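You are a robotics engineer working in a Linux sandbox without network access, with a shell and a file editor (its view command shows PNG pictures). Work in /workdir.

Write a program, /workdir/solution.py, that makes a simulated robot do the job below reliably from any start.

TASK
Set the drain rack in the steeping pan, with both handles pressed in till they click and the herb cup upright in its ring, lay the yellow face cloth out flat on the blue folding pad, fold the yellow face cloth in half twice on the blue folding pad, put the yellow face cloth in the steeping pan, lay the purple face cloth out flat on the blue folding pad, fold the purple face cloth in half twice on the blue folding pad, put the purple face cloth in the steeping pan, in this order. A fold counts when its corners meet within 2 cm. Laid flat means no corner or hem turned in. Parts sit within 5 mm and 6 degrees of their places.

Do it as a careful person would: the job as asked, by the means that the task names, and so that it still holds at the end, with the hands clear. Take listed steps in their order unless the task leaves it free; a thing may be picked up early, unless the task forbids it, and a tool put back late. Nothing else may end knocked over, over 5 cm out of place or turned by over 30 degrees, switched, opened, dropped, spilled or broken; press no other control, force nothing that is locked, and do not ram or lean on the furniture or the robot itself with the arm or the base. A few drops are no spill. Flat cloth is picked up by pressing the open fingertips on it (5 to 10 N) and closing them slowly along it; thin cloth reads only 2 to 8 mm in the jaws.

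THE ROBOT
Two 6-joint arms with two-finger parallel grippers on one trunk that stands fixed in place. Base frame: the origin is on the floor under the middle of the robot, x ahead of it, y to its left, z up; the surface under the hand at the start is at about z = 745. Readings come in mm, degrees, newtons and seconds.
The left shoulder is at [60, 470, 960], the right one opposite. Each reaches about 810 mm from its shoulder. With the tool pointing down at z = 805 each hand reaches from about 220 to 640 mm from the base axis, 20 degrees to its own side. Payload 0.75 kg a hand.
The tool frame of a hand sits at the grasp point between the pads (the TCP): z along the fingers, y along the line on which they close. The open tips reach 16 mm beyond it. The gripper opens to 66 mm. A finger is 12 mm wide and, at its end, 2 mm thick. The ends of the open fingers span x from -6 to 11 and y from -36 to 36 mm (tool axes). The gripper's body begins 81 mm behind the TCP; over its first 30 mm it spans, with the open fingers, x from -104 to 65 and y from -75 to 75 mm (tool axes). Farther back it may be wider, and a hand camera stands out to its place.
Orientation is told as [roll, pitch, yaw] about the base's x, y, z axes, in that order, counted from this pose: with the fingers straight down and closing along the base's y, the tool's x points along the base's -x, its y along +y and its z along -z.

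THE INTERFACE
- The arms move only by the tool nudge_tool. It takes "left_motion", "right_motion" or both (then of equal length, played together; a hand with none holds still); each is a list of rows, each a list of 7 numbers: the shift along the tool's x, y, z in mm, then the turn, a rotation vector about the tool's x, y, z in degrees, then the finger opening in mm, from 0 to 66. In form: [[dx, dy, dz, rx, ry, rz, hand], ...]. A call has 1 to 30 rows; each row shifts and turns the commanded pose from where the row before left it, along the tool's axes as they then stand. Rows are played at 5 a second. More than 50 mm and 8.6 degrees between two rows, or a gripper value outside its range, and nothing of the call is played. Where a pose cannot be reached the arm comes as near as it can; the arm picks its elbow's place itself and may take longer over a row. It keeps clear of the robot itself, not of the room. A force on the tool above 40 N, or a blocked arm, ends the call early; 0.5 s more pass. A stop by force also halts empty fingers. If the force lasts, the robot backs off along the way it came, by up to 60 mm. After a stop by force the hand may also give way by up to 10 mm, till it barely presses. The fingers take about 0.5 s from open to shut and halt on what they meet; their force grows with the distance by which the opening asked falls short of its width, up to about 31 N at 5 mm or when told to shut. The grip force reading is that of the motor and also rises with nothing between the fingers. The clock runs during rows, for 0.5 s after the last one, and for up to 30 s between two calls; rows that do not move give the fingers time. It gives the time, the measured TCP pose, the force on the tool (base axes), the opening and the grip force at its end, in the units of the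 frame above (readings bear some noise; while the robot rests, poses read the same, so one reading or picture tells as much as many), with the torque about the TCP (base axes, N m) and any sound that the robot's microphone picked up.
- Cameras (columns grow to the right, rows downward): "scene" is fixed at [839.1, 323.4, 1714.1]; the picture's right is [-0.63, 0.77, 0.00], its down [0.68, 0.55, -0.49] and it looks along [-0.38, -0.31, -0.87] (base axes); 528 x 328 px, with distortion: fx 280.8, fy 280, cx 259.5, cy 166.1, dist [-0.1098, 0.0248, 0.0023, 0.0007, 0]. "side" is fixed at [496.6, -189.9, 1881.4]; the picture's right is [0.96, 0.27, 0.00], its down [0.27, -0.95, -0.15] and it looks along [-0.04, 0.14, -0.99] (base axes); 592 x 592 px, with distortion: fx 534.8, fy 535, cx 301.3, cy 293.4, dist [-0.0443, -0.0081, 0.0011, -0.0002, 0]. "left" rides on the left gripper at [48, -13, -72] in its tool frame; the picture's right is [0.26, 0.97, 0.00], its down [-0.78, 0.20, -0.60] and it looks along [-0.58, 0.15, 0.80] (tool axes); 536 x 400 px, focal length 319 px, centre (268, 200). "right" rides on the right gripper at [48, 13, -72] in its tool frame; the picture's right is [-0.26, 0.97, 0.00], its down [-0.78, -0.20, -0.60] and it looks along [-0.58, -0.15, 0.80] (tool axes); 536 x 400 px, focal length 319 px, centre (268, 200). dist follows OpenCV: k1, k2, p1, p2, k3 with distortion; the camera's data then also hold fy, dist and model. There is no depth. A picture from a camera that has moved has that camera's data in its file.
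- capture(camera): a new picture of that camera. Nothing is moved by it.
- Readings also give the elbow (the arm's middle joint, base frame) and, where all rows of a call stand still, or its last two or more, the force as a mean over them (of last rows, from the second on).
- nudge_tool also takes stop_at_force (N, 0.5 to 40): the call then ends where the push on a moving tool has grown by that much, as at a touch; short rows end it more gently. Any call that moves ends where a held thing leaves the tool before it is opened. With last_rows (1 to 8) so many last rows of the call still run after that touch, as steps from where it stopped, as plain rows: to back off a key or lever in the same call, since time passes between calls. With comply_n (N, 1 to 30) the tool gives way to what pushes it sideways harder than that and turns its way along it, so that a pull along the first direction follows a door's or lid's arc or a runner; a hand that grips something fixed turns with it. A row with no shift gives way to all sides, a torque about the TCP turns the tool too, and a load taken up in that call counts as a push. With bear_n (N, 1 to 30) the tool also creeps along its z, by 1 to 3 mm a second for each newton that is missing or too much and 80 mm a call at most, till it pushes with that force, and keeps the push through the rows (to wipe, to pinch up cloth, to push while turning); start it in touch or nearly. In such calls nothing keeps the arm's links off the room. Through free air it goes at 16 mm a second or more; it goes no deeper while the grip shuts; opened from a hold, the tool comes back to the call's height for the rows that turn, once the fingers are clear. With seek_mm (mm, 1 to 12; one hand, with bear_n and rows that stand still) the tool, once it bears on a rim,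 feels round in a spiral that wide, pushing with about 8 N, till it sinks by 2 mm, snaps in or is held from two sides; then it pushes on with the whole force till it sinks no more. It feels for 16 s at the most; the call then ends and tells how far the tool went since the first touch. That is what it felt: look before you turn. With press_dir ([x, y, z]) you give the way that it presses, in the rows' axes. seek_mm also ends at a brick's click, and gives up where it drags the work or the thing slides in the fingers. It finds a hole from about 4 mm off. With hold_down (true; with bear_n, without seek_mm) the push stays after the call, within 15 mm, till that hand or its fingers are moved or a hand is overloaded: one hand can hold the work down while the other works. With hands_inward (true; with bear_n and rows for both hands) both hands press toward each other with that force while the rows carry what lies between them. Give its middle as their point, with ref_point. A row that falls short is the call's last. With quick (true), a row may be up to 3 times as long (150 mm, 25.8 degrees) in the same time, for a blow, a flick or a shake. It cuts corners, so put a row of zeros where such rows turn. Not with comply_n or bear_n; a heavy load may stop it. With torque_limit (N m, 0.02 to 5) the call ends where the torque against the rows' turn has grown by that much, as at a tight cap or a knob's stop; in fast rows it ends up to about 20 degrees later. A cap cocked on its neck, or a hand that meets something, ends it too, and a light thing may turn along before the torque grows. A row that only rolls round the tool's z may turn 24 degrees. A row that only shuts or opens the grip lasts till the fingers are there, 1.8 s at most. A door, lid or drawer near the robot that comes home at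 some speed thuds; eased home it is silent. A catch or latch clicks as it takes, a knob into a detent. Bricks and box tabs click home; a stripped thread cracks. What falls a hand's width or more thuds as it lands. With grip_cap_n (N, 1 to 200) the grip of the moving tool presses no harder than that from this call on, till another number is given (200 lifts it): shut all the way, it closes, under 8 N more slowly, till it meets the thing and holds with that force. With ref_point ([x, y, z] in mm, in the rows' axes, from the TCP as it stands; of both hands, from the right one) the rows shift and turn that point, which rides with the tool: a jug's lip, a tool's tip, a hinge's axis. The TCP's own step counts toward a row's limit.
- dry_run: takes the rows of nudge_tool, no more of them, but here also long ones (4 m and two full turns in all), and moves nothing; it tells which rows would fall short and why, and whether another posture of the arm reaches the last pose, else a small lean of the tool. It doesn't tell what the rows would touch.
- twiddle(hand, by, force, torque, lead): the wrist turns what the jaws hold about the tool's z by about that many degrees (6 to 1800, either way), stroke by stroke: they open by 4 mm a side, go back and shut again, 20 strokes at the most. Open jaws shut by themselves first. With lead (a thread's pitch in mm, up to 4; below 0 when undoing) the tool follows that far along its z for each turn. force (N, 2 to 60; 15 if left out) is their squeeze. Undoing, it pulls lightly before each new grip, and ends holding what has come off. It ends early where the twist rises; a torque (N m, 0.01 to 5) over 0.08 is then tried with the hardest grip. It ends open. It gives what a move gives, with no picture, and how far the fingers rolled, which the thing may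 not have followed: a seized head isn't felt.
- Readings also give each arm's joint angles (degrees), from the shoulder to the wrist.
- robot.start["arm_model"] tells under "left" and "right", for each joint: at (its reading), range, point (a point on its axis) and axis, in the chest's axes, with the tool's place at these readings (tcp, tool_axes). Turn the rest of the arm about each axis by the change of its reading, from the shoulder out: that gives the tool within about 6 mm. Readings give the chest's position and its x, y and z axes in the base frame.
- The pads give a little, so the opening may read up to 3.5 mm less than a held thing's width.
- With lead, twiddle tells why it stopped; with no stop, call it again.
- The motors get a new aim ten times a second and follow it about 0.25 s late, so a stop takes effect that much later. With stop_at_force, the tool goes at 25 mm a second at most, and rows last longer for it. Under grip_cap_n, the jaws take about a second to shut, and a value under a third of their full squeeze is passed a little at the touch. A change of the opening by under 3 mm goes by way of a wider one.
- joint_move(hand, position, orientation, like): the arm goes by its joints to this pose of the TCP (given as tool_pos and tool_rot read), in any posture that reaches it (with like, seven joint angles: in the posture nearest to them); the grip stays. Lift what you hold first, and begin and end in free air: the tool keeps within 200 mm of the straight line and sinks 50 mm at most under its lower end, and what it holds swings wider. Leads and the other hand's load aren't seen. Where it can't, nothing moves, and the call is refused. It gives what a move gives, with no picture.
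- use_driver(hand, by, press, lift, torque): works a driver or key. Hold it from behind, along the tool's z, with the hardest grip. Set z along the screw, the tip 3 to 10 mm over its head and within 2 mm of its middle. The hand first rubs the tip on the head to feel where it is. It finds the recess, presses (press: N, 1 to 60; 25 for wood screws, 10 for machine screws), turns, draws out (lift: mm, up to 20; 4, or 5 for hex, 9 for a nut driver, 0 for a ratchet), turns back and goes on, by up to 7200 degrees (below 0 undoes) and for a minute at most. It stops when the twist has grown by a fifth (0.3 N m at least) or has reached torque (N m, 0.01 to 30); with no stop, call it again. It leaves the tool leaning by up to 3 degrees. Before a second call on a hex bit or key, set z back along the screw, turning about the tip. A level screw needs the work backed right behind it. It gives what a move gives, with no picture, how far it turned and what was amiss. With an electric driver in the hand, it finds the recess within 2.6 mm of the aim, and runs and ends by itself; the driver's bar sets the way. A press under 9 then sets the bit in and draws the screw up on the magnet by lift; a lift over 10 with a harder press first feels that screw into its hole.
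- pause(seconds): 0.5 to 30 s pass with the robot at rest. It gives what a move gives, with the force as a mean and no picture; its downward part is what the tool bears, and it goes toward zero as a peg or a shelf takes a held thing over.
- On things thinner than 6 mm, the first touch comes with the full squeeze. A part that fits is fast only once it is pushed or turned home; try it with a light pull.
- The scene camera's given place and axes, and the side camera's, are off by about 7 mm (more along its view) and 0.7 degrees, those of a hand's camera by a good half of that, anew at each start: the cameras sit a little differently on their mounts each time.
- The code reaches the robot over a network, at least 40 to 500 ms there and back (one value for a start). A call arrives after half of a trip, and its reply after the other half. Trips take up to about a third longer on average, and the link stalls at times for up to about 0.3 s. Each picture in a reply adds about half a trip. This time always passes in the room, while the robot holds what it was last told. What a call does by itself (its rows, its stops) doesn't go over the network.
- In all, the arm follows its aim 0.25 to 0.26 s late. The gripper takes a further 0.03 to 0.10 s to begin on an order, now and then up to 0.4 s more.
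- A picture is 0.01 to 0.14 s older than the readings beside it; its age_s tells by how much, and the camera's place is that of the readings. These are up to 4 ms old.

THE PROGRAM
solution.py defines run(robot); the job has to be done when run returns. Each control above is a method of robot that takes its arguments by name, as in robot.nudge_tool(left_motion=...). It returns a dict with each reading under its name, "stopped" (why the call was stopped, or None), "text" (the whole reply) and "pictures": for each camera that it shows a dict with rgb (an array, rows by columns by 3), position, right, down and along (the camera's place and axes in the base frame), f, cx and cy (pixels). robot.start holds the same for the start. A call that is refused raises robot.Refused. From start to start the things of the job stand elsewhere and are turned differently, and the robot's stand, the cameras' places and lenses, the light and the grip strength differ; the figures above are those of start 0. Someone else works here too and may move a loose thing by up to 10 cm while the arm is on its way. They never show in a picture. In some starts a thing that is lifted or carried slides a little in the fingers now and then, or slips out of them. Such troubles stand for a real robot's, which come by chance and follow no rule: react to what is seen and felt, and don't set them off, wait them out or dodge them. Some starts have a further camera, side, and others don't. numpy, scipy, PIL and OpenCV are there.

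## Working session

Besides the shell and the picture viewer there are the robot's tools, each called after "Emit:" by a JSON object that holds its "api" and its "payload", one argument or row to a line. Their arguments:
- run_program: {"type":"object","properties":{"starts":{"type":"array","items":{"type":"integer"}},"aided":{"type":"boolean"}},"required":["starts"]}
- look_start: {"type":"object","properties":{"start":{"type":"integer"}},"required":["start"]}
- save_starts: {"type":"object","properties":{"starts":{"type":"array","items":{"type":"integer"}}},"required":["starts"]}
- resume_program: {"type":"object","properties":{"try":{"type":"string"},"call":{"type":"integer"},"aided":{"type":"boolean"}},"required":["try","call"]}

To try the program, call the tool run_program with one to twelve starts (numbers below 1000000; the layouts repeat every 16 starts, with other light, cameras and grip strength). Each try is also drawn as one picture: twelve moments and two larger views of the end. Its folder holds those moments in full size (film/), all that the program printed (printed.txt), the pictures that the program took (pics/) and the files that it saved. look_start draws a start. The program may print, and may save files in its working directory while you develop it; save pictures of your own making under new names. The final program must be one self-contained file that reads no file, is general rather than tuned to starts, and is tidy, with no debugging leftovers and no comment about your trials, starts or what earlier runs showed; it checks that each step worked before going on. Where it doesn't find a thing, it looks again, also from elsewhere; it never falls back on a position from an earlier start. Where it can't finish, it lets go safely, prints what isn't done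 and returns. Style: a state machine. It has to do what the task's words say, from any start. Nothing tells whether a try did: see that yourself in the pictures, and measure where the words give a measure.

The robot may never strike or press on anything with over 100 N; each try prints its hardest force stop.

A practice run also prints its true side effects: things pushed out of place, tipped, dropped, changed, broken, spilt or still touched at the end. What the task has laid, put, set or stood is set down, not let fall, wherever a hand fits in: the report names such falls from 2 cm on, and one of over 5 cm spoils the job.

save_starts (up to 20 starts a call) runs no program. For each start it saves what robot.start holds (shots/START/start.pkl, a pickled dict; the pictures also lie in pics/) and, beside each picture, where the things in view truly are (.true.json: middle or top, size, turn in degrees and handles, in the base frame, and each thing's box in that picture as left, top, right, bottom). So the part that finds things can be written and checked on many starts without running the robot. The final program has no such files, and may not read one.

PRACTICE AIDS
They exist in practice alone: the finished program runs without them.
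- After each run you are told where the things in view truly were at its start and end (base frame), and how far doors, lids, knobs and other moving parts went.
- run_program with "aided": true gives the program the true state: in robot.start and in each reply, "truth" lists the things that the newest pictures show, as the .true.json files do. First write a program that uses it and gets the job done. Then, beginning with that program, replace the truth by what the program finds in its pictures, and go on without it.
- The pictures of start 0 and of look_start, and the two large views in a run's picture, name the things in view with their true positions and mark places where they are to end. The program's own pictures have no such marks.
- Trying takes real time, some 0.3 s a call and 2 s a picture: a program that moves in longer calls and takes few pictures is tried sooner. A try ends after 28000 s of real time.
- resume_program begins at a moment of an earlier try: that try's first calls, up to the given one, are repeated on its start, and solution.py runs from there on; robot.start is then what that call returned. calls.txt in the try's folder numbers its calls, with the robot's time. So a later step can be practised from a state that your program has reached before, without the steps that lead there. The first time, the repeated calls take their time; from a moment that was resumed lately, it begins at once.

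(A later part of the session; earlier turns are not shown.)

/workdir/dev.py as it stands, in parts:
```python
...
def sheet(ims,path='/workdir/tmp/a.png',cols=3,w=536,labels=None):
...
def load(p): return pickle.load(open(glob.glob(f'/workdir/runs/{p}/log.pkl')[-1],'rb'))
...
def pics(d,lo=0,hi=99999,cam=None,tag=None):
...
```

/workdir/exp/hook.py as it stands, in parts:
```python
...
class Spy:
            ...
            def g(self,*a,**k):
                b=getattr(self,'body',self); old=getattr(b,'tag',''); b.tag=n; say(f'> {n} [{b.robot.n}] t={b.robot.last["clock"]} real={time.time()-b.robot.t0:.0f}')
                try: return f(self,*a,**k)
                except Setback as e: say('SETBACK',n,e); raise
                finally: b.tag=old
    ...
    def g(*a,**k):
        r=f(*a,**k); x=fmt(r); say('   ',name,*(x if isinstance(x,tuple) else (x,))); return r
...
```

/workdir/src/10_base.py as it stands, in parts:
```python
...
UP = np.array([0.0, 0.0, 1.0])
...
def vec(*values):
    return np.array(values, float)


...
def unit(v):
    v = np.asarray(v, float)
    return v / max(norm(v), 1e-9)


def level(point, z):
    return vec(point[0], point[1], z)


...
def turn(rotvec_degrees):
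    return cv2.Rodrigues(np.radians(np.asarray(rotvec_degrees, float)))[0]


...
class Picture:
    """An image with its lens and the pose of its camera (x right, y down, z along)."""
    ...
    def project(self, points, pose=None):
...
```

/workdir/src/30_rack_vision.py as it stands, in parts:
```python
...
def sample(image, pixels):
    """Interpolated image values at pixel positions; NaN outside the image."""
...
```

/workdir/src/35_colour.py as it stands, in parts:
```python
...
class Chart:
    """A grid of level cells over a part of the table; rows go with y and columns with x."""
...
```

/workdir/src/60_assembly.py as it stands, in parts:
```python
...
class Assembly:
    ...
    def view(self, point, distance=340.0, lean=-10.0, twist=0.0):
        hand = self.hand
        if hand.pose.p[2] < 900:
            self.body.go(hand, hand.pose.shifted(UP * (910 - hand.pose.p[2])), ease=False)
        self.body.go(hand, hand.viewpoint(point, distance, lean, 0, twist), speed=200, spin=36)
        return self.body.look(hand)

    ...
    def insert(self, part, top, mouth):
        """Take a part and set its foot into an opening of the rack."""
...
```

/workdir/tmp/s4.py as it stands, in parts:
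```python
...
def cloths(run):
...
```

View /workdir/tmp/a.png

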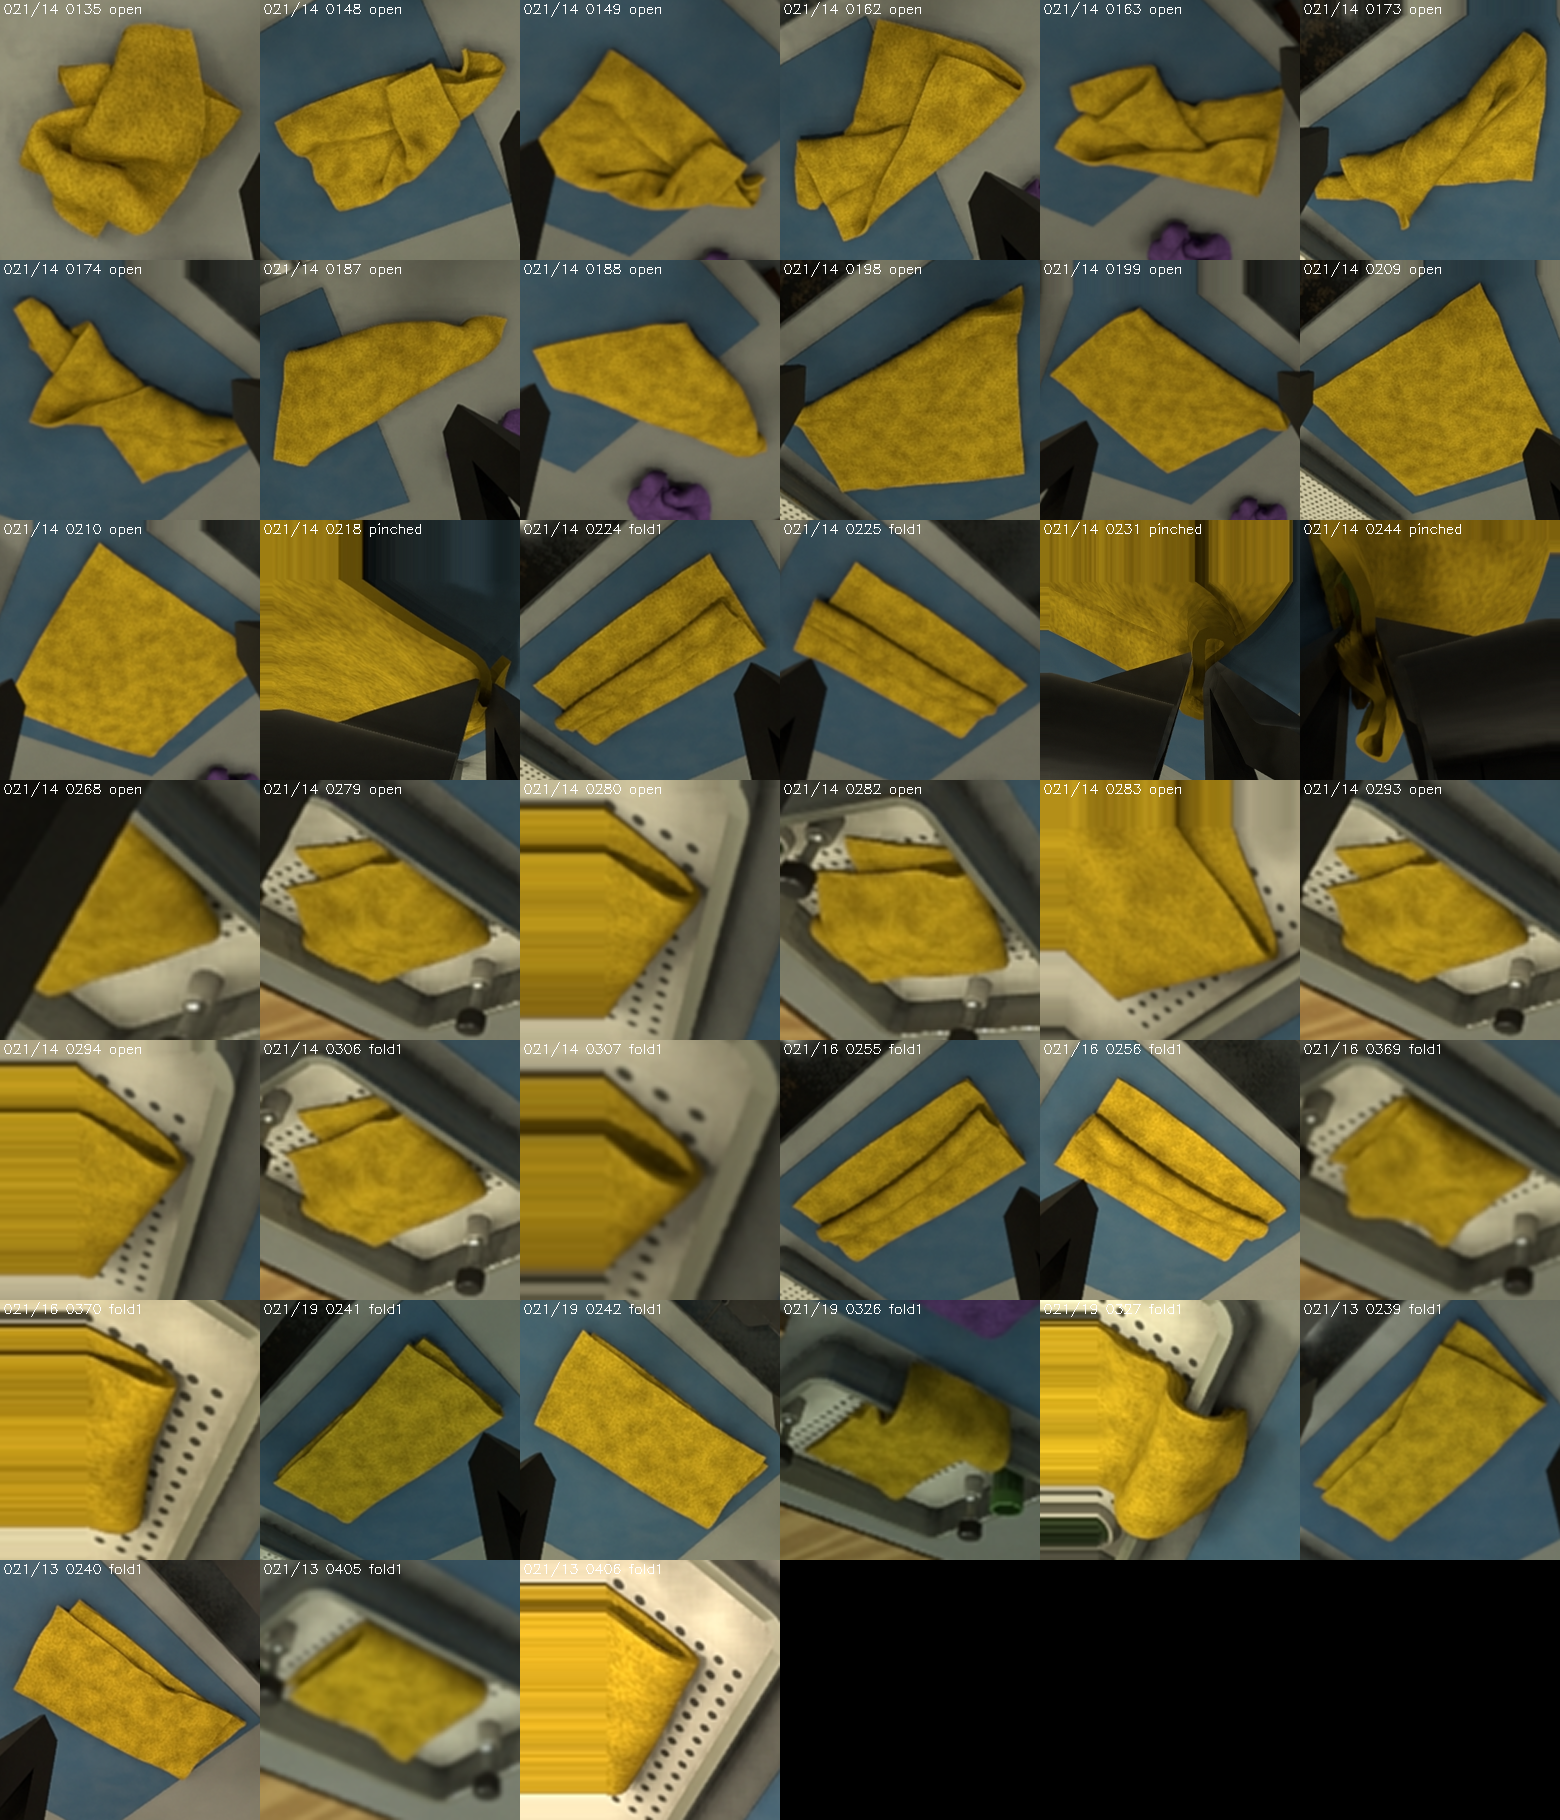

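```bash
cd /workdir; for s in 12 14 15 16 17 18 19 20 22; do echo == $s; ./cl 021 $s | awk '/> fold_once/{f=1} /> fold_twice/{f=0} f' | grep -E "^ (P|E|C held|C \[)|^I" | head -7; done
```

```text
== 12
 P l corner [576,219] 94 rel -44 tab 47 spot [552,206] az -85 span 44 lean 12 off [1,0,2] F [17,-5,15] shut [-1,-2,1] jaw 3
 P r corner [570,-55] 94 rel 26 tab 50 spot [546,-40] az 69 span 44 lean 36 off [-0,0,3] F [12,7,12] shut [2,0,3] jaw 3
 E l [374,197,767] err [1,0,4] F [-8,5,2] comb 28 3
 E r [380,-52,766] err [0,1,3] F [-4,-4,1] comb 27 3
 C held [313,215,756 387,206,762 392,-68,762 311,-61,759] sides [74,274,81,276] open 0 top 779
I [249] fold1 area 50 flat False unseen 0 [317,-57 455,-66 434,219 300,211] [4,0,8,8]
 C [294,210,757 292,193,763 328,-70,756 311,-61,759] sides [18,265,19,271] open 0 top 771
== 14
 P l corner [612,150] 91 rel -43 tab 48 spot [588,138] az -80 span 44 lean 36 off [-2,0,5] F [17,-8,-8] shut [-0,2,8] jaw 4
 P r corner [619,-127] 90 rel 26 tab 51 spot [594,-112] az 71 span 44 lean 36 off [-1,0,4] F [22,12,-0] shut [-2,-0,5] jaw 3
 E l [423,136,774] err [4,-2,11] F [-1,0,2] comb 28 3
 E r [424,-118,776] err [4,2,12] F [-8,-6,-0] comb 28 3
 C held [357,147,752 443,134,770 440,-137,772 359,-129,752] sides [88,271,83,276] open 0 top 789
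I [225] fold1 area 51 flat False unseen 0 [361,-124 501,-135 496,145 356,145] [9,4,6,7]
 C [357,147,752 435,135,764 447,-140,767 359,-129,752] sides [79,275,89,276] open 0 top 779
== 15
 P l corner [621,134] 95 rel -28 tab 50 spot [596,118] az -70 span 44 lean 36 off [2,1,3] F [-3,4,14] shut [-1,-4,4] jaw 3
 P r corner [629,-138] 93 rel 11 tab 52 spot [604,-122] az 60 span 44 lean 36 off [1,-2,2] F [-6,-6,14] shut [-2,4,2] jaw 4
 E l [425,105,766] err [0,-3,3] F [-8,6,0] comb 28 3
 E r [431,-126,766] err [2,3,3] F [-6,-2,1] comb 28 4
 C held [435,127,764 443,-125,763 361,-136,754 353,141,755] sides [252,83,277,83] open 0 top 782
I [193] fold1 area 48 flat False unseen 0 [352,-137 490,-139 462,138 328,128] [8,5,8,8]
 C [403,133,765 420,-136,765 346,-132,754 321,134,754] sides [269,74,267,82] open 0 top 780
== 16
 P l corner [613,137] 84 rel -28 tab 52 spot [588,120] az -70 span 44 lean 36 off [3,2,3] F [13,-2,10] shut [-1,-2,3] jaw 4
 P r corner [606,-139] 94 rel 38 tab 48 spot [582,-128] az 81 span 44 lean 36 off [1,-1,3] F [18,4,11] shut [1,-0,3] jaw 3
 E l [421,112,766] err [1,-0,3] F [-3,-1,0] comb 27 4
 E r [405,-142,764] err [1,-0,1] F [-3,-2,-0] comb 28 3
 C held [349,-138,754 424,-153,759 439,123,763 352,138,758] sides [76,276,88,276] open 0 top 777
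I [256] fold1 area 49 flat False unseen 0 [346,-134 483,-135 479,135 349,138] [9,9,8,7]
 C [349,-138,754 432,-139,764 416,137,765 350,137,758] sides [83,276,66,275] open 0 top 778
== 17
 P l corner [588,118] 94 rel -41 tab 47 spot [564,106] az -83 span 44 lean 36 off [-1,-0,4] F [21,-11,-1] shut [-6,-1,4] jaw 9
 P r corner [581,-156] 88 rel 36 tab 49 spot [556,-146] az 80 span 44 lean 24 off [-2,0,2] F [15,8,-3] shut [-2,0,2] jaw 4
 E l [384,109,762] err [3,1,-0] F [-6,8,1] comb 28 3
 E r [379,-149,768] err [3,0,5] F [-0,-0,3] comb 28 4
 C held [316,130,756 380,118,762 390,-154,762 313,-147,752] sides [65,272,77,277] open 0 top 780
I [263] fold1 area 52 flat False unseen 0 [322,-144 463,-138 434,135 293,120] [6,9,8,8]
 C [283,123,759 315,118,774 329,-148,760 315,-144,752] sides [35,266,16,269] open 0 top 774
== 18
 P l corner [576,212] 92 rel -43 tab 48 spot [550,200] az -86 span 44 lean 12 off [-0,-1,1] F [6,-4,-1] shut [-1,-0,1] jaw 3
 P r corner [576,-66] 90 rel 28 tab 51 spot [552,-50] az 67 span 44 lean 36 off [1,-0,3] F [3,4,0] shut [1,-0,4] jaw 4
 E l [373,193,766] err [0,-1,3] F [-6,1,-2] comb 28 3
 E r [385,-59,769] err [3,3,6] F [-3,-2,1] comb 27 4
 C held [309,-64,752 311,214,752 378,205,760 383,-60,766] sides [278,68,265,75] open 0 top 786
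I [205] fold1 area 48 flat False unseen 0 [319,-61 453,-62 451,205 323,210] [9,9,9,9]
 C [309,-64,752 311,214,752 370,202,764 381,-73,766] sides [278,61,275,73] open 0 top 778
== 19
 P l corner [575,74] 88 rel -33 tab 50 spot [550,60] az -77 span 44 lean 36 off [1,1,4] F [18,-11,-4] shut [1,2,4] jaw 3
 P r corner [573,-207] 81 rel 46 tab 48 spot [548,-194] az 87 span 44 lean 12 off [-5,-0,1] F [7,5,-2] shut [-5,0,1] jaw 3
 E l [376,52,766] err [0,-0,3] F [-6,3,1] comb 27 3
 E r [366,-208,767] err [2,2,4] F [-3,-1,-1] comb 28 3
 C held [386,62,763 312,71,760 309,-206,755 376,-216,761] sides [74,277,68,278] open 0 top 779
I [242] fold1 area 50 flat False unseen 0 [319,-214 455,-202 437,72 305,67] [6,8,7,6]
 C [291,54,759 298,67,756 309,-205,753 312,-215,757] sides [15,272,11,269] open 0 top 772
== 20
 P l corner [573,171] 97 rel -41 tab 47 spot [548,160] az -90 span 44 lean 20 off [2,2,4] F [20,-7,7] shut [-4,-2,4] jaw 4
 P r corner [567,-105] 89 rel 33 tab 49 spot [542,-92] az 75 span 44 lean 28 off [0,0,3] F [7,5,12] shut [-1,1,3] jaw 4
 E l [366,160,764] err [3,-1,1] F [-1,-2,0] comb 27 4
 E r [368,-91,769] err [3,2,6] F [-3,-2,1] comb 28 4
 C held [376,-103,766 310,-102,753 315,176,752 369,163,771] sides [67,278,58,266] open 0 top 785
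I [216] fold1 area 50 flat False unseen 0 [309,-103 446,-97 450,170 310,174] [7,9,9,9]
 C [313,-109,764 310,-102,752 311,175,752 308,162,760] sides [14,277,15,271] open 0 top 772
== 22
 P l corner [622,119] 96 rel -20 tab 50 spot [600,102] az -61 span 44 lean 36 off [1,-1,4] F [10,-7,10] shut [-1,-3,4] jaw 4
 P r corner [618,-161] 86 rel 39 tab 49 spot [594,-148] az 78 span 44 lean 36 off [1,0,3] F [18,7,9] shut [-1,1,3] jaw 3
 E l [427,93,766] err [-0,-6,3] F [-1,-4,2] comb 28 4
 E r [419,-148,766] err [2,4,3] F [4,5,1] comb 28 3
 C held [429,-161,758 443,97,761 365,128,756 358,-150,759] sides [258,84,278,71] open 0 top 779
I [213] fold1 area 48 flat False unseen 0 [361,-143 489,-154 470,130 335,124] [7,2,9,8]
 C [425,-157,769 413,106,766 338,123,755 357,-148,757] sides [263,77,271,69] open 0 top 781
```

```bash
cd /workdir; cat dv.py dev.py | head -70; cat > tmp/q.py <<'E'
from dv import *
fs=sorted(glob.glob('/workdir/runs/021_start20/P/*.pkl'))
for f in fs:
    d=pickle.load(open(f,'rb'))
    if d['tag'] in('fold1','fold2','stowed') :
        print(f[-8:],d['tag'],[t for t in d['truth'] if t['name']=='face cloth'][:1]); 
        if d['tag']=='stowed': break
E
./py tmp/q.py | cut -c1-900; ls runs/021_start20; cat tmp/s4.py
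```

```text
from dev import *
for f in sorted(glob.glob('/workdir/src/[2-9]*.py')): exec(open(f).read())
import pickle,cv2,numpy as np,glob,json,sys
exec(open('/workdir/src/10_base.py').read())
def sheet(ims,path='/workdir/tmp/a.png',cols=3,w=536,labels=None):
    out=[]
    h=max(int(round(i.shape[0]*w/i.shape[1])) for i in ims)
    h=min(h,w)
    for k,im in enumerate(ims):
        if im.ndim==2: im=cv2.cvtColor(im.astype(np.uint8),cv2.COLOR_GRAY2RGB)
        s=min(w/im.shape[1],h/im.shape[0])
        im=cv2.resize(im,None,fx=s,fy=s,interpolation=cv2.INTER_AREA if s<1 else cv2.INTER_CUBIC)
        c=np.zeros((h,w,3),np.uint8); c[:min(h,im.shape[0]),:min(w,im.shape[1])]=im[:h,:w,::-1]
        cv2.putText(c,str(labels[k] if labels is not None else k),(4,16),0,0.5,(0,0,255),2 if w>400 else 1); out.append(c)
    while len(out)%cols: out.append(np.zeros_like(out[0]))
    cv2.imwrite(path,np.vstack([np.hstack(out[i:i+cols]) for i in range(0,len(out),cols)]))
def load(p): return pickle.load(open(glob.glob(f'/workdir/runs/{p}/log.pkl')[-1],'rb'))
def tool(r,h): return Pose(r[h+'_tool_pos'],Rotation.from_euler('xyz',r[h+'_tool_rot'],degrees=True).as_matrix()@FINGERS_DOWN)
np.set_printoptions(precision=2,suppress=True,linewidth=180)
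import os
def rundir(s,k=-1): return sorted(glob.glob(f'/workdir/runs/*_start{s}'))[k] if isinstance(s,int) else glob.glob(f'/workdir/runs/{s}')[-1]
def pics(d,lo=0,hi=99999,cam=None,tag=None):
    out=[]
    for f in sorted(glob.glob(rundir(d)+'/P/*.pkl')):
        n=int(f[-8:-4])
        if not lo<=n<=hi: continue
        e=pickle.load(open(f,'rb'))
        if cam and e['cam'] not in cam or tag and tag not in e['tag']: continue
        p=Picture.__new__(Picture); p.rgb=cv2.imdecode(e['rgb'],1); p.pose=Pose(e['p'],e['R']); p.K=e['K']; p.dist=e['dist']; p.n=n; p.e=e; p.cam=e['cam']; p.tag=e['tag']
        p.tool=None; p.balls=e.get('balls',np.zeros((0,4)))
        if p.cam in e['hands']: h=e['hands'][p.cam]; p.tool=Pose(h['p'],h['R']); p.opening=h['opening']
        out.append(p)
    return out
def showp(P,cols=3,w=400): sheet([p.rgb for p in P],cols=cols,w=w,labels=[f'{p.n} {p.cam} {p.tag}' for p in P])
0215.pkl fold1 [{'name': 'face cloth', 'centre': [374.0, 32.0, 756.0], 'corners': [[311.0, 175.0, 752.0], [313.0, -109.0, 764.0], [446.0, -103.0, 756.0], [440.0, 170.0, 767.0]], 'top_z': 772.0, 'own_corners': [[313.0, -109.0, 764.0], [310.0, -102.0, 752.0], [311.0, 175.0, 752.0], [308.0, 162.0, 760.0]], 'lies_open': 0.52}]
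0216.pkl fold1 [{'name': 'face cloth', 'centre': [374.0, 32.0, 756.0], 'corners': [[311.0, 175.0, 752.0], [313.0, -109.0, 764.0], [446.0, -103.0, 756.0], [440.0, 170.0, 767.0]], 'top_z': 772.0, 'own_corners': [[313.0, -109.0, 764.0], [310.0, -102.0, 752.0], [311.0, 175.0, 752.0], [308.0, 162.0, 760.0]], 'lies_open': 0.52}]
0228.pkl fold2 [{'name': 'face cloth', 'centre': [376.0, -35.0, 761.0], 'corners': [[305.0, 37.0, 754.0], [313.0, -108.0, 760.0], [447.0, -103.0, 752.0], [444.0, 31.0, 756.0]], 'top_z': 792.0, 'own_corners': [[313.0, -108.0, 760.0], [310.0, -102.0, 752.0], [321.0, -92.0, 774.0], [319.0, -106.0, 771.0]], 'lies_open': 0.27}]
0229.pkl fold2 [{'name': 'face cloth', 'centre': [376.0, -35.0, 761.0], 'corners': [[305.0, 37.0, 754.0], [313.0, -108.0, 760.0], [447.0, -103.0, 752.0], [444.0, 31.0, 756.0]], 'top_z': 792.0, 'own_corners': [[313.0, -108.0, 760.0], [310.0, -102.0, 752.0], [321.0, -92.0, 774.0], [319.0, -106.0, 771.0]], 'lies_open': 0.27}]
0241.pkl stowed [{'name': 'face cloth', 'centre': [493.0, -280.0, 770.0], 'corners': [[427.0, -352.0, 768.0], [556.0, -350.0, 761.0], [565.0, -215.0, 765.0], [428.0, -204.0, 764.0]], 'top_z': 799.0, 'own_corners': [[427.0, -352.0, 768.0], [424.0, -340.0, 761.0], [430.0, -334.0, 783.0], [434.0, -350.0, 779.0]], 'lies_open': 0.26}]
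P
calls.txt
dev.log
film
film.png
pics
printed.txt
solution.py
import re,sys,glob,numpy as np
def cloths(run):
  for f in sorted(glob.glob(f'/workdir/runs/{run}_start*/dev.log'),key=lambda f:int(re.search(r'start(\d+)',f)[1])):
    s=re.search(r'start(\d+)',f)[1]
    for part in open(f).read().split('ASSEMBLED')[-1].split('== cloth')[1:]:
        L=part.split('\n'); D=dict(s=s,head=L[0].strip(),P={},E={},Q={},n={}); tag=None; act=None
        for l in L:
            m=re.match(r'I \[(\d+)\] (\S+) area (\d+) flat (\w+) unseen (\d+) (\[\[.*\]\])?',l)
            if m: tag=m[2]; D['Q'][tag]=np.array(eval(m[6])) if m[6] else None; D['n'][tag]=int(m[1]); D[tag+'area']=int(m[3])
            m=re.match(r'> (\w+)',l)
            if m: act=m[1]; D['P'][act]=[]; D['E'][act]=[]
            m=re.match(r'  C (\w*) (\[\[.*\]\]) sides',l)
            if m: D[(act+'_'+m[1]) if m[1] in('pinched','held') else (m[1] or tag)]=np.array(eval(m[2]),float)
            if l.startswith('  P'): D['P'][act].append(l)
            if l.startswith('  E'): D['E'][act].append(l)
        if 'fold1' not in D: continue
        c=D['open']; far=np.argsort(-c[:,0])[:2]; near=np.argsort(c[:,0])[:2]
        D['ix']=[near[np.argmin(c[near,1])],far[np.argmin(c[far,1])],far[np.argmax(c[far,1])],near[np.argmax(c[near,1])]]  # Bf,Tf,Tm,Bm
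        yield D
def sp(c): return int(np.linalg.norm(c[:,None,:2]-c[None,:,:2],axis=2).max())
if __name__=='__main__':
  for D in cloths(sys.argv[1]):
    ix=D['ix']; g=lambda k:D[k][ix][:,:2].astype(int)
    o=g('open'); a=g('fold1'); s=f"{D['s']}{D['head'][0]} {' '.join(D['head'].split()[2::2])} flat ne({o[0,0]},{o[0,1]}) hems {o[3,1]-o[0,1]},{o[2,1]-o[1,1]} sk{o[3,0]-o[0,0]:+d} |F1 R{(a[1]-a[0]).tolist()} L{(a[2]-a[3]).tolist()}"
    for k in('fold2','stowed'):
        if k in D: b=g(k); s+=f" |{k[:2]} {(b[1:]-b[0]).tolist()} <{sp(D[k])}>"
    s+=' jaws '+','.join(l.split()[-1] for k in('fold_twice','stow') for l in D['P'].get(k,[]))
    print(s.replace(', ',',').replace('],[',' ').replace('[[','[').replace(']]',']'))
```

```bash
cd /workdir; cat > tmp/s5.py <<'E'
import sys,re,numpy as np
sys.path.insert(0,'/workdir/tmp'); from s4 import *
def V(l,k): return np.array(eval(re.search(k+r' (\[[^\]]*\])',l)[1]),float)
i=lambda v:str(np.round(v).astype(int).tolist()).replace(' ','')
for D in cloths(sys.argv[1]):
    if 'fold2' not in D: continue
    ix=D['ix']; g=lambda k:D[k][ix][:,:2]
    o,p,h,a=g('open'),g('fold_once_pinched'),g('fold_once_held'),g('fold1')
    E=[V(l,'E .')[:2] for l in D['E']['fold_once']]
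    s=f"{D['s']}{D['head'][0]} slide R{i(p[0]-o[0])} L{i(p[3]-o[3])} then {i(h[0]-p[0])}{i(h[3]-p[3])} rel{i(a[0]-h[0])}{i(a[3]-h[3])} T-E R{i(a[1]-E[1])} L{i(a[2]-E[0])}"
    p,h,b=g('fold_twice_pinched'),g('fold_twice_held'),g('fold2'); P=D['P']['fold_twice'][-1]; E=V(D['E']['fold_twice'][-1],'E .')[:2]; sh=(V(P,'spot')+V(P,'shut')[:2])
    s+=f" |2 slide{i(p[0]-a[0])}{i(b[0]-p[0])} Bm0-shut{i(a[3]-sh)} held-E{i(h[3]-E)} Bm-E{i(b[3]-E)} Tm-Bm{i(a[2]-a[3])}>{i(b[2]-b[3])} j{P.split()[-1]}"
    print(s)
E
./py tmp/s5.py 021
```

```text
12y slide R[17,-3] L[13,2] then [0,0][1,0] rel[0,0][-19,-5] T-E R[-52,-17] L[-83,-4] |2 slide[0,0][0,0] Bm0-shut[-78,12] held-E[-73,-22] Bm-E[-75,-25] Tm-Bm[-2,-17]>[1,-13] j5.0
12p slide R[16,-5] L[16,-2] then [0,0][1,0] rel[0,0][-14,-5] T-E R[-50,-12] L[-71,-9] |2 slide[0,0][0,0] Bm0-shut[-80,12] held-E[-68,-33] Bm-E[-76,-30] Tm-Bm[2,-17]>[12,-14] j4.0
13y slide R[8,-2] L[8,3] then [0,0][0,0] rel[-3,0][-26,-10] T-E R[-41,-13] L[-90,-16] |2 slide[0,0][0,0] Bm0-shut[-76,10] held-E[-66,-12] Bm-E[-71,-35] Tm-Bm[3,-27]>[10,-10] j5.4
13p slide R[3,-3] L[7,3] then [0,0][1,0] rel[0,0][-26,-3] T-E R[-49,-5] L[-80,3] |2 slide[1,1][0,0] Bm0-shut[-77,11] held-E[-70,-7] Bm-E[-77,-15] Tm-Bm[7,-9]>[12,-21] j3.2
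14y slide R[15,-4] L[11,2] then [0,0][0,0] rel[0,0][0,0] T-E R[23,-22] L[12,-2] |2 slide[0,0][0,0] Bm0-shut[-74,21] held-E[-66,-7] Bm-E[-58,-30] Tm-Bm[78,-12]>[66,-31] j7.2
14p slide R[10,-6] L[1,-1] then [0,0][1,0] rel[0,0][-20,-9] T-E R[7,-30] L[-6,-6] |2 slide[0,0][0,0] Bm0-shut[-67,8] held-E[-52,-24] Bm-E[-53,-26] Tm-Bm[88,-14]>[78,-19] j6.0
15y slide R[13,-2] L[11,1] then [0,0][0,0] rel[-15,4][-32,-7] T-E R[-12,-10] L[-22,27] |2 slide[4,1][0,0] Bm0-shut[-76,21] held-E[-63,40] Bm-E[-70,-40] Tm-Bm[82,-1]>[78,-13] j8.4
15p slide R[9,-2] L[12,4] then [0,0][0,0] rel[-1,0][-11,-4] T-E R[9,-5] L[-16,21] |2 slide[0,2][-2,-1] Bm0-shut[-79,26] held-E[-58,45] Bm-E[-72,-39] Tm-Bm[67,-7]>[62,-12] j7.3
16y slide R[15,-5] L[10,1] then [0,0][0,0] rel[0,0][-2,-1] T-E R[27,4] L[-5,25] |2 slide[0,0][-1,1] Bm0-shut[-66,20] held-E[-53,10] Bm-E[-54,-22] Tm-Bm[66,0]>[41,-27] j6.8
16p slide R[13,-5] L[7,0] then [0,0][0,0] rel[0,0][-22,-5] T-E R[2,-11] L[-8,9] |2 slide[0,0][0,0] Bm0-shut[-69,11] held-E[-65,-12] Bm-E[-51,-18] Tm-Bm[78,-3]>[57,-16] j7.0
17y slide R[14,-3] L[8,5] then [0,0][2,1] rel[2,3][-33,-7] T-E R[-50,2] L[-69,8] |2 slide[0,0][0,0] Bm0-shut[-85,11] held-E[-71,-29] Bm-E[-71,-32] Tm-Bm[32,-5]>[19,-15] j4.0
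17p slide R[14,-2] L[7,3] then [0,0][0,0] rel[-6,2][-17,-11] T-E R[-41,-1] L[-54,4] |2 slide[0,0][-1,0] Bm0-shut[-91,8] held-E[-83,-22] Bm-E[-82,-23] Tm-Bm[39,3]>[44,-25] j7.5
18y slide R[14,-2] L[19,3] then [0,1][2,0] rel[0,0][0,0] T-E R[-4,-14] L[-4,9] |2 slide[-1,0][-1,2] Bm0-shut[-78,26] held-E[-70,-11] Bm-E[-70,-22] Tm-Bm[59,-12]>[28,-10] j3.9
18p slide R[16,-2] L[12,3] then [0,0][0,0] rel[0,0][-10,-3] T-E R[-53,-9] L[-53,7] |2 slide[0,0][0,0] Bm0-shut[-84,18] held-E[-65,12] Bm-E[-71,-24] Tm-Bm[22,-8]>[5,-15] j3.9
19y slide R[15,-1] L[20,3] then [1,-1][0,0] rel[0,1][-14,-4] T-E R[-54,-7] L[-86,1] |2 slide[1,4][0,0] Bm0-shut[-79,19] held-E[-64,31] Bm-E[-69,-52] Tm-Bm[-7,-13]>[1,-14] j6.0
19p slide R[14,-4] L[6,2] then [1,0][0,0] rel[0,0][-5,-2] T-E R[-59,-8] L[-70,-1] |2 slide[0,0][0,0] Bm0-shut[-82,16] held-E[-68,-1] Bm-E[-62,-49] Tm-Bm[8,-9]>[5,-12] j4.3
20y slide R[18,-4] L[16,0] then [-1,0][1,0] rel[0,0][-4,-1] T-E R[-56,-18] L[-59,1] |2 slide[0,0][0,0] Bm0-shut[-74,22] held-E[-58,-6] Bm-E[-66,-28] Tm-Bm[-3,-13]>[-2,-14] j4.0
20p slide R[0,0] L[0,0] then [0,0][0,0] rel[0,0][-6,-4] T-E R[-39,-6] L[-40,-3] |2 slide[0,0][0,-1] Bm0-shut[-76,20] held-E[-70,-27] Bm-E[-67,-28] Tm-Bm[32,-8]>[27,-17] j5.1
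21y slide R[14,-7] L[7,1] then [0,0][0,0] rel[-19,5][-23,-4] T-E R[-10,-18] L[-20,13] |2 slide[1,0][0,0] Bm0-shut[-79,11] held-E[-69,20] Bm-E[-69,-23] Tm-Bm[78,-4]>[65,-22] j6.6
22y slide R[14,-5] L[10,0] then [0,0][0,0] rel[-1,2][-27,-5] T-E R[5,-9] L[-15,13] |2 slide[0,0][-1,0] Bm0-shut[-73,15] held-E[-49,30] Bm-E[-62,-30] Tm-Bm[75,-17]>[54,-20] j5.9
22p slide R[7,-1] L[7,3] then [0,0][0,0] rel[-22,4][-17,-5] T-E R[-7,-25] L[-2,7] |2 slide[1,0][0,1] Bm0-shut[-71,11] held-E[-64,-1] Bm-E[-55,-29] Tm-Bm[77,-3]>[58,-19] j6.5
23y slide R[14,0] L[18,3] then [-1,0][1,1] rel[1,0][0,0] T-E R[20,-12] L[10,17] |2 slide[-1,4][-1,2] Bm0-shut[-71,29] held-E[-46,48] Bm-E[-64,-47] Tm-Bm[77,-6]>[66,-15] j7.8
23p slide R[11,-5] L[3,0] then [0,0][0,0] rel[-12,4][-13,-2] T-E R[10,8] L[-19,33] |2 slide[5,0][0,0] Bm0-shut[-71,24] held-E[-55,14] Bm-E[-57,10] Tm-Bm[64,0]>[43,-73] j10.9
```

```bash
cd /workdir; cat > tmp/tx.py <<'E'
from dv import *
import sys
sys.path.insert(0,'/workdir/tmp'); from s4 import cloths
def top(p,centre,half,z,step=1.0):
    ch=Chart(centre,half,step); g=np.log(np.nan_to_num(ch.view(p,z),nan=1).astype(np.float32).max(-1)+8)
    return ch,g
def band(g,a=1.0,b=5): return cv2.GaussianBlur(g,(0,0),a)-cv2.GaussianBlur(g,(0,0),b)
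ims=[]
for D in cloths('021'):
    if (D['s'],D['head'][0]) not in (('20','y'),('18','p')): continue
    d=f"021_start{D['s']}"; n0,n1=D['n']['open'],D['n']['fold1']
    P0=pics(d,n0-1,n0); P1=pics(d,n1-1,n1); c=D['open'].mean(0)
    for p,z in ((P0[0],752),(P0[1],752),(P1[0],759)):
        ch,g=top(p,c,vec(170,170),z); ims.append(np.clip(128+band(g)*1500,0,255).astype(np.uint8))
    ch,g=top(P0[0],c,vec(100,100),752); b=band(g); t=b[70:130,70:130]; r=cv2.matchTemplate(b,t,cv2.TM_CCOEFF_NORMED); ims.append(np.clip(128+r*127,0,255).astype(np.uint8))
sheet(ims,cols=4,w=380)
E
./py tmp/tx.py; python3 - <<'E'
import json
for t in json.load(open('/workdir/shots/14/pics/000_side.true.json')) if __import__('os').path.exists('/workdir/shots/14/pics/000_side.true.json') else []: print({k:v for k,v in t.items() if k in('name','centre','size','top','yaw')})
E
ls shots/14 shots/14/pics
```

```text
shots/14:
pics
start.pkl

shots/14/pics:
000_left.json
000_left.png
000_left.true.json
000_right.json
000_right.png
000_right.true.json
000_scene.json
000_scene.png
000_scene.true.json
000_side.json
000_side.png
000_side.true.jsonTraceback (most recent call last):
  File "<stdin>", line 2, in <module>
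AttributeError: 'str' object has no attribute 'items'
```

View /workdir/tmp/a.png

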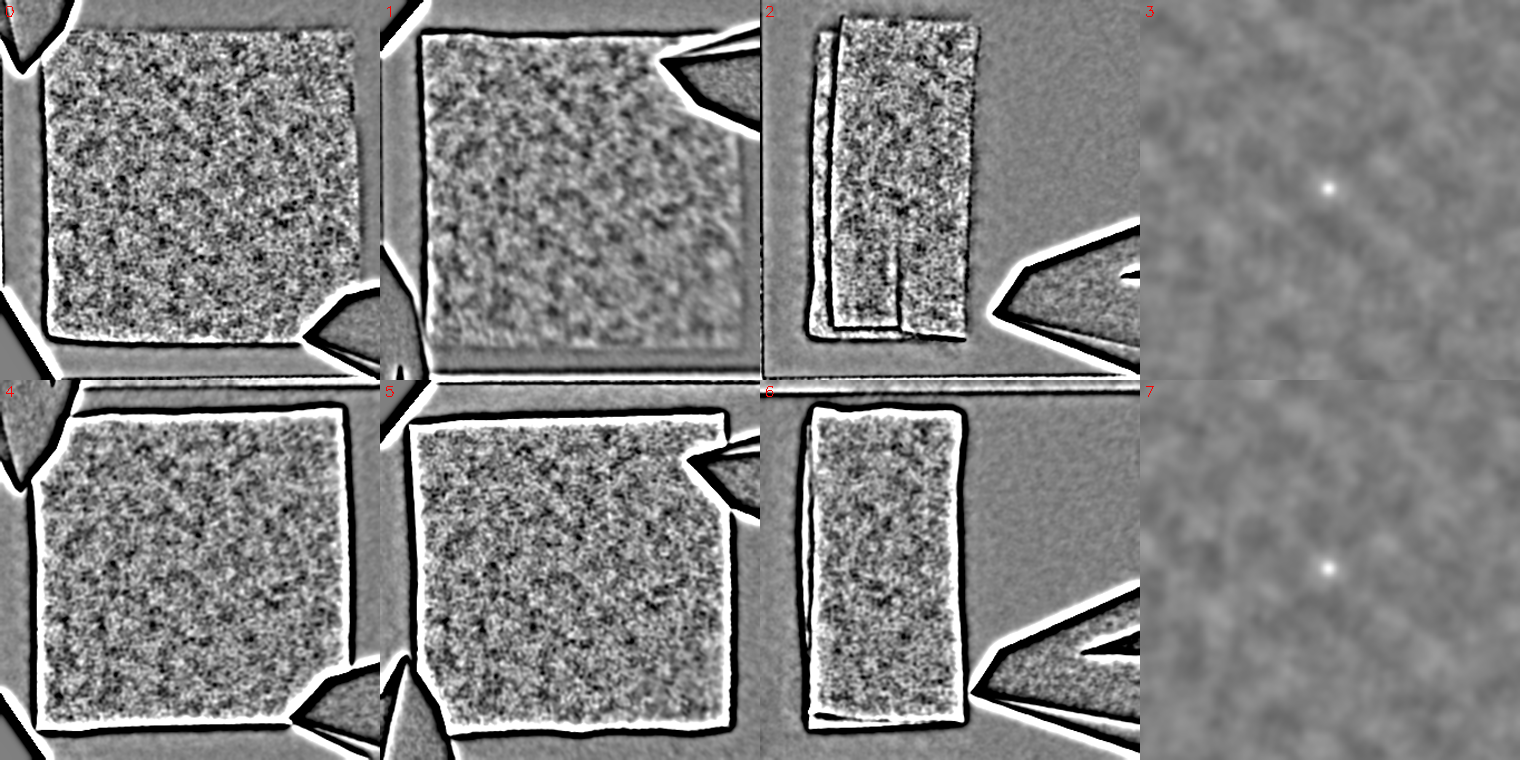

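```bash
cd /workdir; cat > tmp/tx.py <<'E'
from dv import *
import sys,time
sys.path.insert(0,'/workdir/tmp'); from s4 import cloths
def weave(p,pts):
    g=np.log(np.nan_to_num(sample(p.rgb,p.project(pts)),nan=1).astype(np.float32).max(-1)+8)
    b=cv2.GaussianBlur(g,(0,0),1.0)-cv2.GaussianBlur(g,(0,0),4)
    return np.tanh(b/(2*np.median(np.abs(b))+1e-4)).astype(np.float32)
def grid(o,u,v,n): a,b=np.meshgrid(np.arange(-n,n+1),np.arange(-n,n+1)); return o+a[...,None]*u+b[...,None]*v
def find(p0,p1,corner,u,v,guess,U,V,z,inset=32,half=24,reach=45):
    T=weave(p0,grid(corner+inset*(u+v),u,v,half)); best=[]
    for ang in(-8,-4,0,4,8):
        R=turn(UP*ang); a,b=R@U,R@V; o=level(guess+inset*(U+V),z)
        r=cv2.matchTemplate(weave(p1,grid(o,a,b,half+reach)),T,cv2.TM_CCOEFF_NORMED); j,i=np.unravel_index(r.argmax(),r.shape)
        best.append((float(r.max()),ang,o+(i-reach-inset)*a+(j-reach-inset)*b))
    return max(best,key=lambda b:b[0])
i=lambda v:str(np.round(v).astype(int).tolist()).replace(' ','')
for D in cloths('021'):
    if 'fold2' not in D: continue
    d=f"021_start{D['s']}"; N=D['n']; col={'y':'yellow','p':'purple'}[D['head'][0]]
    P0,P1,P2=[pics(d,N[k]-1,N[k]) for k in('open','fold1','fold2')]
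    q=[level(c,752) for c in D['Q']['open']]; ix=D['ix']; s=D['s']+col[0]
    for k,near,side in((1,0,2),(2,3,1)):
        u,v=unit(q[near]-q[k]),unit(q[side]-q[k])
        r=max([find(a,b,q[k],u,v,q[near],-u,v,760) for a in P0 for b in P1],key=lambda r:r[0])
        s+=f" | {r[0]:.2f} {r[1]:2d} est{i((r[2]-D['fold1'][ix[near]])[:2])} err{i((r[2]-D['fold1'][ix[k]])[:2])}"
    u,v=unit(q[2]-q[3]),unit(q[0]-q[3])
    r=max([find(a,b,q[3],u,v,q[0],u,-v,772) for a in P0 for b in P2],key=lambda r:r[0])
    s+=f" || {r[0]:.2f} {r[1]:2d} est{i((r[2]-D['fold2'][ix[0]])[:2])} err{i((r[2]-D['fold2'][ix[3]])[:2])}"
    print(s)
E
timeout 300 ./py tmp/tx.py; python3 - <<'E'
import json
j=json.load(open('/workdir/shots/14/pics/000_side.true.json'))
for t in (j if isinstance(j,list) else next(v for v in j.values() if isinstance(v,list))): print({k:v for k,v in t.items() if k in('name','centre','size','top','yaw')})
E
```

```text
12y | 0.79  0 est[21,-3] err[4,6] | 0.67  8 est[8,-15] err[10,2] || 0.83  8 est[8,13] err[4,4]
12p | 0.76  0 est[13,-10] err[2,4] | 0.66  8 est[4,-17] err[2,0] || 0.79  8 est[12,8] err[3,6]
13y | 0.72  4 est[24,-8] err[2,5] | 0.42  8 est[9,-17] err[6,10] || 0.79  8 est[10,4] err[2,4]
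13p | 0.77  4 est[18,-3] err[6,4] | 0.71  8 est[51,36] err[44,45] || 0.75  8 est[9,19] err[4,2]
14y | 0.33 -4 est[-30,41] err[-118,52] | 0.36  8 est[-9,12] err[-87,24] || 0.47 -8 est[-14,55] err[-37,52]
14p | 0.32  0 est[-39,-12] err[-117,15] | 0.40 -4 est[55,37] err[-33,51] || 0.44  8 est[13,-8] err[-7,-1]
15y | 0.34  0 est[4,-45] err[-70,-41] | 0.51 -8 est[27,36] err[-55,37] || 0.60  4 est[1,-18] err[0,-6]
15p | 0.35 -4 est[-34,36] err[-113,41] | 0.38 -8 est[35,4] err[-32,11] || 0.43 -4 est[2,-20] err[-6,-1]
16y | 0.32 -8 est[-26,-3] err[-109,-2] | 0.33 -8 est[33,14] err[-33,14] || 0.48  8 est[15,23] err[-8,7]
16p | 0.36  8 est[34,-16] err[-28,-12] | 0.35  8 est[7,8] err[-71,11] || 0.38  8 est[3,20] err[-16,5]
17y | 0.69  4 est[20,-5] err[6,-1] | 0.40  4 est[38,-9] err[6,-4] || 0.53  8 est[11,6] err[1,1]
17p | 0.54  4 est[43,-6] err[2,-5] | 0.47  8 est[39,-4] err[0,-7] || 0.66  4 est[9,13] err[2,-3]
18y | 0.30  0 est[-2,-41] err[-74,-32] | 0.35 -8 est[13,-31] err[-46,-19] || 0.76  4 est[25,9] err[9,3]
18p | 0.55  0 est[17,-10] err[-1,-1] | 0.55 -4 est[31,-10] err[9,-2] || 0.70  8 est[15,7] err[6,-2]
19y | 0.70  4 est[11,-11] err[8,-1] | 0.67  8 est[1,-14] err[8,-1] || 0.76  8 est[23,-21] err[7,1]
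19p | 0.67  0 est[8,-4] err[6,4] | 0.69  4 est[15,-9] err[7,0] || 0.54  8 est[23,-5] err[0,5]
20y | 0.70  0 est[-1,0] err[-4,7] | 0.62  4 est[-5,-13] err[-2,0] || 0.74  8 est[7,13] err[-4,3]
20p | 0.66  0 est[29,-4] err[-4,8] | 0.66  4 est[27,-6] err[-5,2] || 0.57  4 est[6,5] err[-9,3]
21y | 0.40 -8 est[-7,33] err[-87,43] | 0.37  0 est[58,3] err[-20,7] || 0.40 -8 est[-19,31] err[-30,21]
22y | 0.48 -8 est[-34,-30] err[-102,-21] | 0.45 -4 est[-11,15] err[-86,32] || 0.43  4 est[2,10] err[-11,7]
22p | 0.34  8 est[49,-43] err[-31,-34] | 0.34  0 est[43,-12] err[-34,-9] || 0.36 -8 est[-13,47] err[-34,43]
23y | 0.34 -4 est[-3,-18] err[-90,-9] | 0.39 -8 est[23,30] err[-54,36] || 0.39  8 est[17,-21] err[-1,-1]
23p | 0.36 -4 est[-16,-38] err[-104,-41] | 0.36 -8 est[38,33] err[-26,33] || 0.38  8 est[29,15] err[8,-28]
{'name': 'drain rack', 'centre': [467.0, 56.0, 765.0], 'size': [210.0, 290.0, 32.0], 'yaw': -46.0}
{'name': 'herb cup', 'centre': [336.0, -340.0, 774.0], 'size': [36.0, 36.0, 58.0], 'yaw': 66.0}
{'name': 'lifting handle', 'centre': [316.0, -203.0, 778.0], 'size': [28.0, 28.0, 67.0], 'yaw': -58.0}
{'name': 'lifting handle', 'centre': [407.0, -178.0, 782.0], 'size': [28.0, 28.0, 67.0], 'yaw': -11.0}
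{'name': 'face cloth', 'centre': [425.0, 333.0, 768.0]}
{'name': 'blue folding pad', 'top': [495.0, 5.0, 749.0], 'size': [380.0, 370.0], 'yaw': 90.0}
{'name': 'pan', 'top': [545.0, -330.0, 749.0], 'size': [214.0, 294.0], 'yaw': -90.0}
{'name': 'face cloth', 'centre': [635.0, 369.0, 766.0]}
```

```bash
cd /workdir; cat > tmp/q.py <<'E'
from dv import *
ims=[]
for s in (14,12,19):
    S=pickle.load(open(f'/workdir/shots/{s}/start.pkl','rb'))
    for cam in('scene','side'):
        p=Picture(S['pictures'][cam]); ch=Chart(vec(450,-50),vec(260,520),2.0)
        v=np.nan_to_num(ch.view(p,745)).astype(np.uint8); ims.append(np.ascontiguousarray(v.transpose(1,0,2)[::-1,::-1]))
sheet(ims,cols=2,w=640)
E
./py tmp/q.py; cat src/50_grasp.py
```

```text
# ---------------------------------------------------------------- choosing a grasp

PADS = vec(2.5, 0.0, 6.5)
HAND_BODY = np.array([(x, y, -81) for x in (-104, -60, 0, 65) for y in (-75, -35, 0, 35, 75)]
                     + [(x, y, -62) for x in (35, 65) for y in (-35, 0, 35)], float)
FINGER_BODY = np.array([(x * widen, flare * part, z) for x in (-6, 11) for part in (0, 0.5, 1)
                        for z, flare, widen in ((17, 3, 1), (8, 10, 1.1), (0, 17, 1.2), (-15, 28, 1.5), (-40, 40, 2))])


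def gripping(point, R):
    return Pose(point - R @ PADS, R)


def clearance(pose, opening, posts):
    """The least distance of the hand from the table and from posts given as (x, y, top, radius)."""
    fingers = FINGER_BODY + vec(0, opening / 2, 0)
    points = pose.apply(np.vstack([HAND_BODY, fingers, fingers * (1, -1, 1)]))
    posts = np.reshape(posts, (-1, 4))
    gaps = np.maximum(np.linalg.norm(points[:, None, :2] - posts[:, :2], axis=2) - posts[:, 3], points[:, 2:] - posts[:, 2])
    return min(gaps.min(initial=99), points[:, 2].min() - PAD_Z - PLATE_Z)


def merit(hand, pose, opening, posts, rise=30.0):
    """How well a pose suits: clear of things, within reach also a little higher, and not twisted far."""
    margin = min(hand.margin(pose), hand.margin(pose.shifted(UP * rise)))
    twist = abs(wrap(bearing(np.cross(pose.R[:, 1], UP)) - bearing(pose.p - hand.shoulder)))
    room = clearance(pose, opening, posts)
    strain = max(hand.stretch(pose.shifted(UP * rise)) - 540, 0)
    return min(room, 14) + 3 * min(room - 4, 0) + 4 * min(margin, 0) - 0.04 * twist - 0.15 * strain


def best_azimuth(hand, point, lean, opening, posts):
    outward = bearing(point - hand.shoulder)
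    return max((merit(hand, gripping(point, tilted(azimuth, lean)), opening, posts), azimuth)
               for azimuth in outward + np.arange(-120, 121, 10.0))


def plan_transfer(hand, source, target, opening, posts):
    """One lean and two azimuths for taking an upright thing at one place and setting it at another."""
    plans = []
    for lean in range(0, 51, 5):
        (first, take), (second, put) = (best_azimuth(hand, point, lean, opening, posts) for point in (source, target))
        plans.append((first + second - 0.3 * abs(lean - 15), lean, take, put))
    return max(plans)[1:]
```

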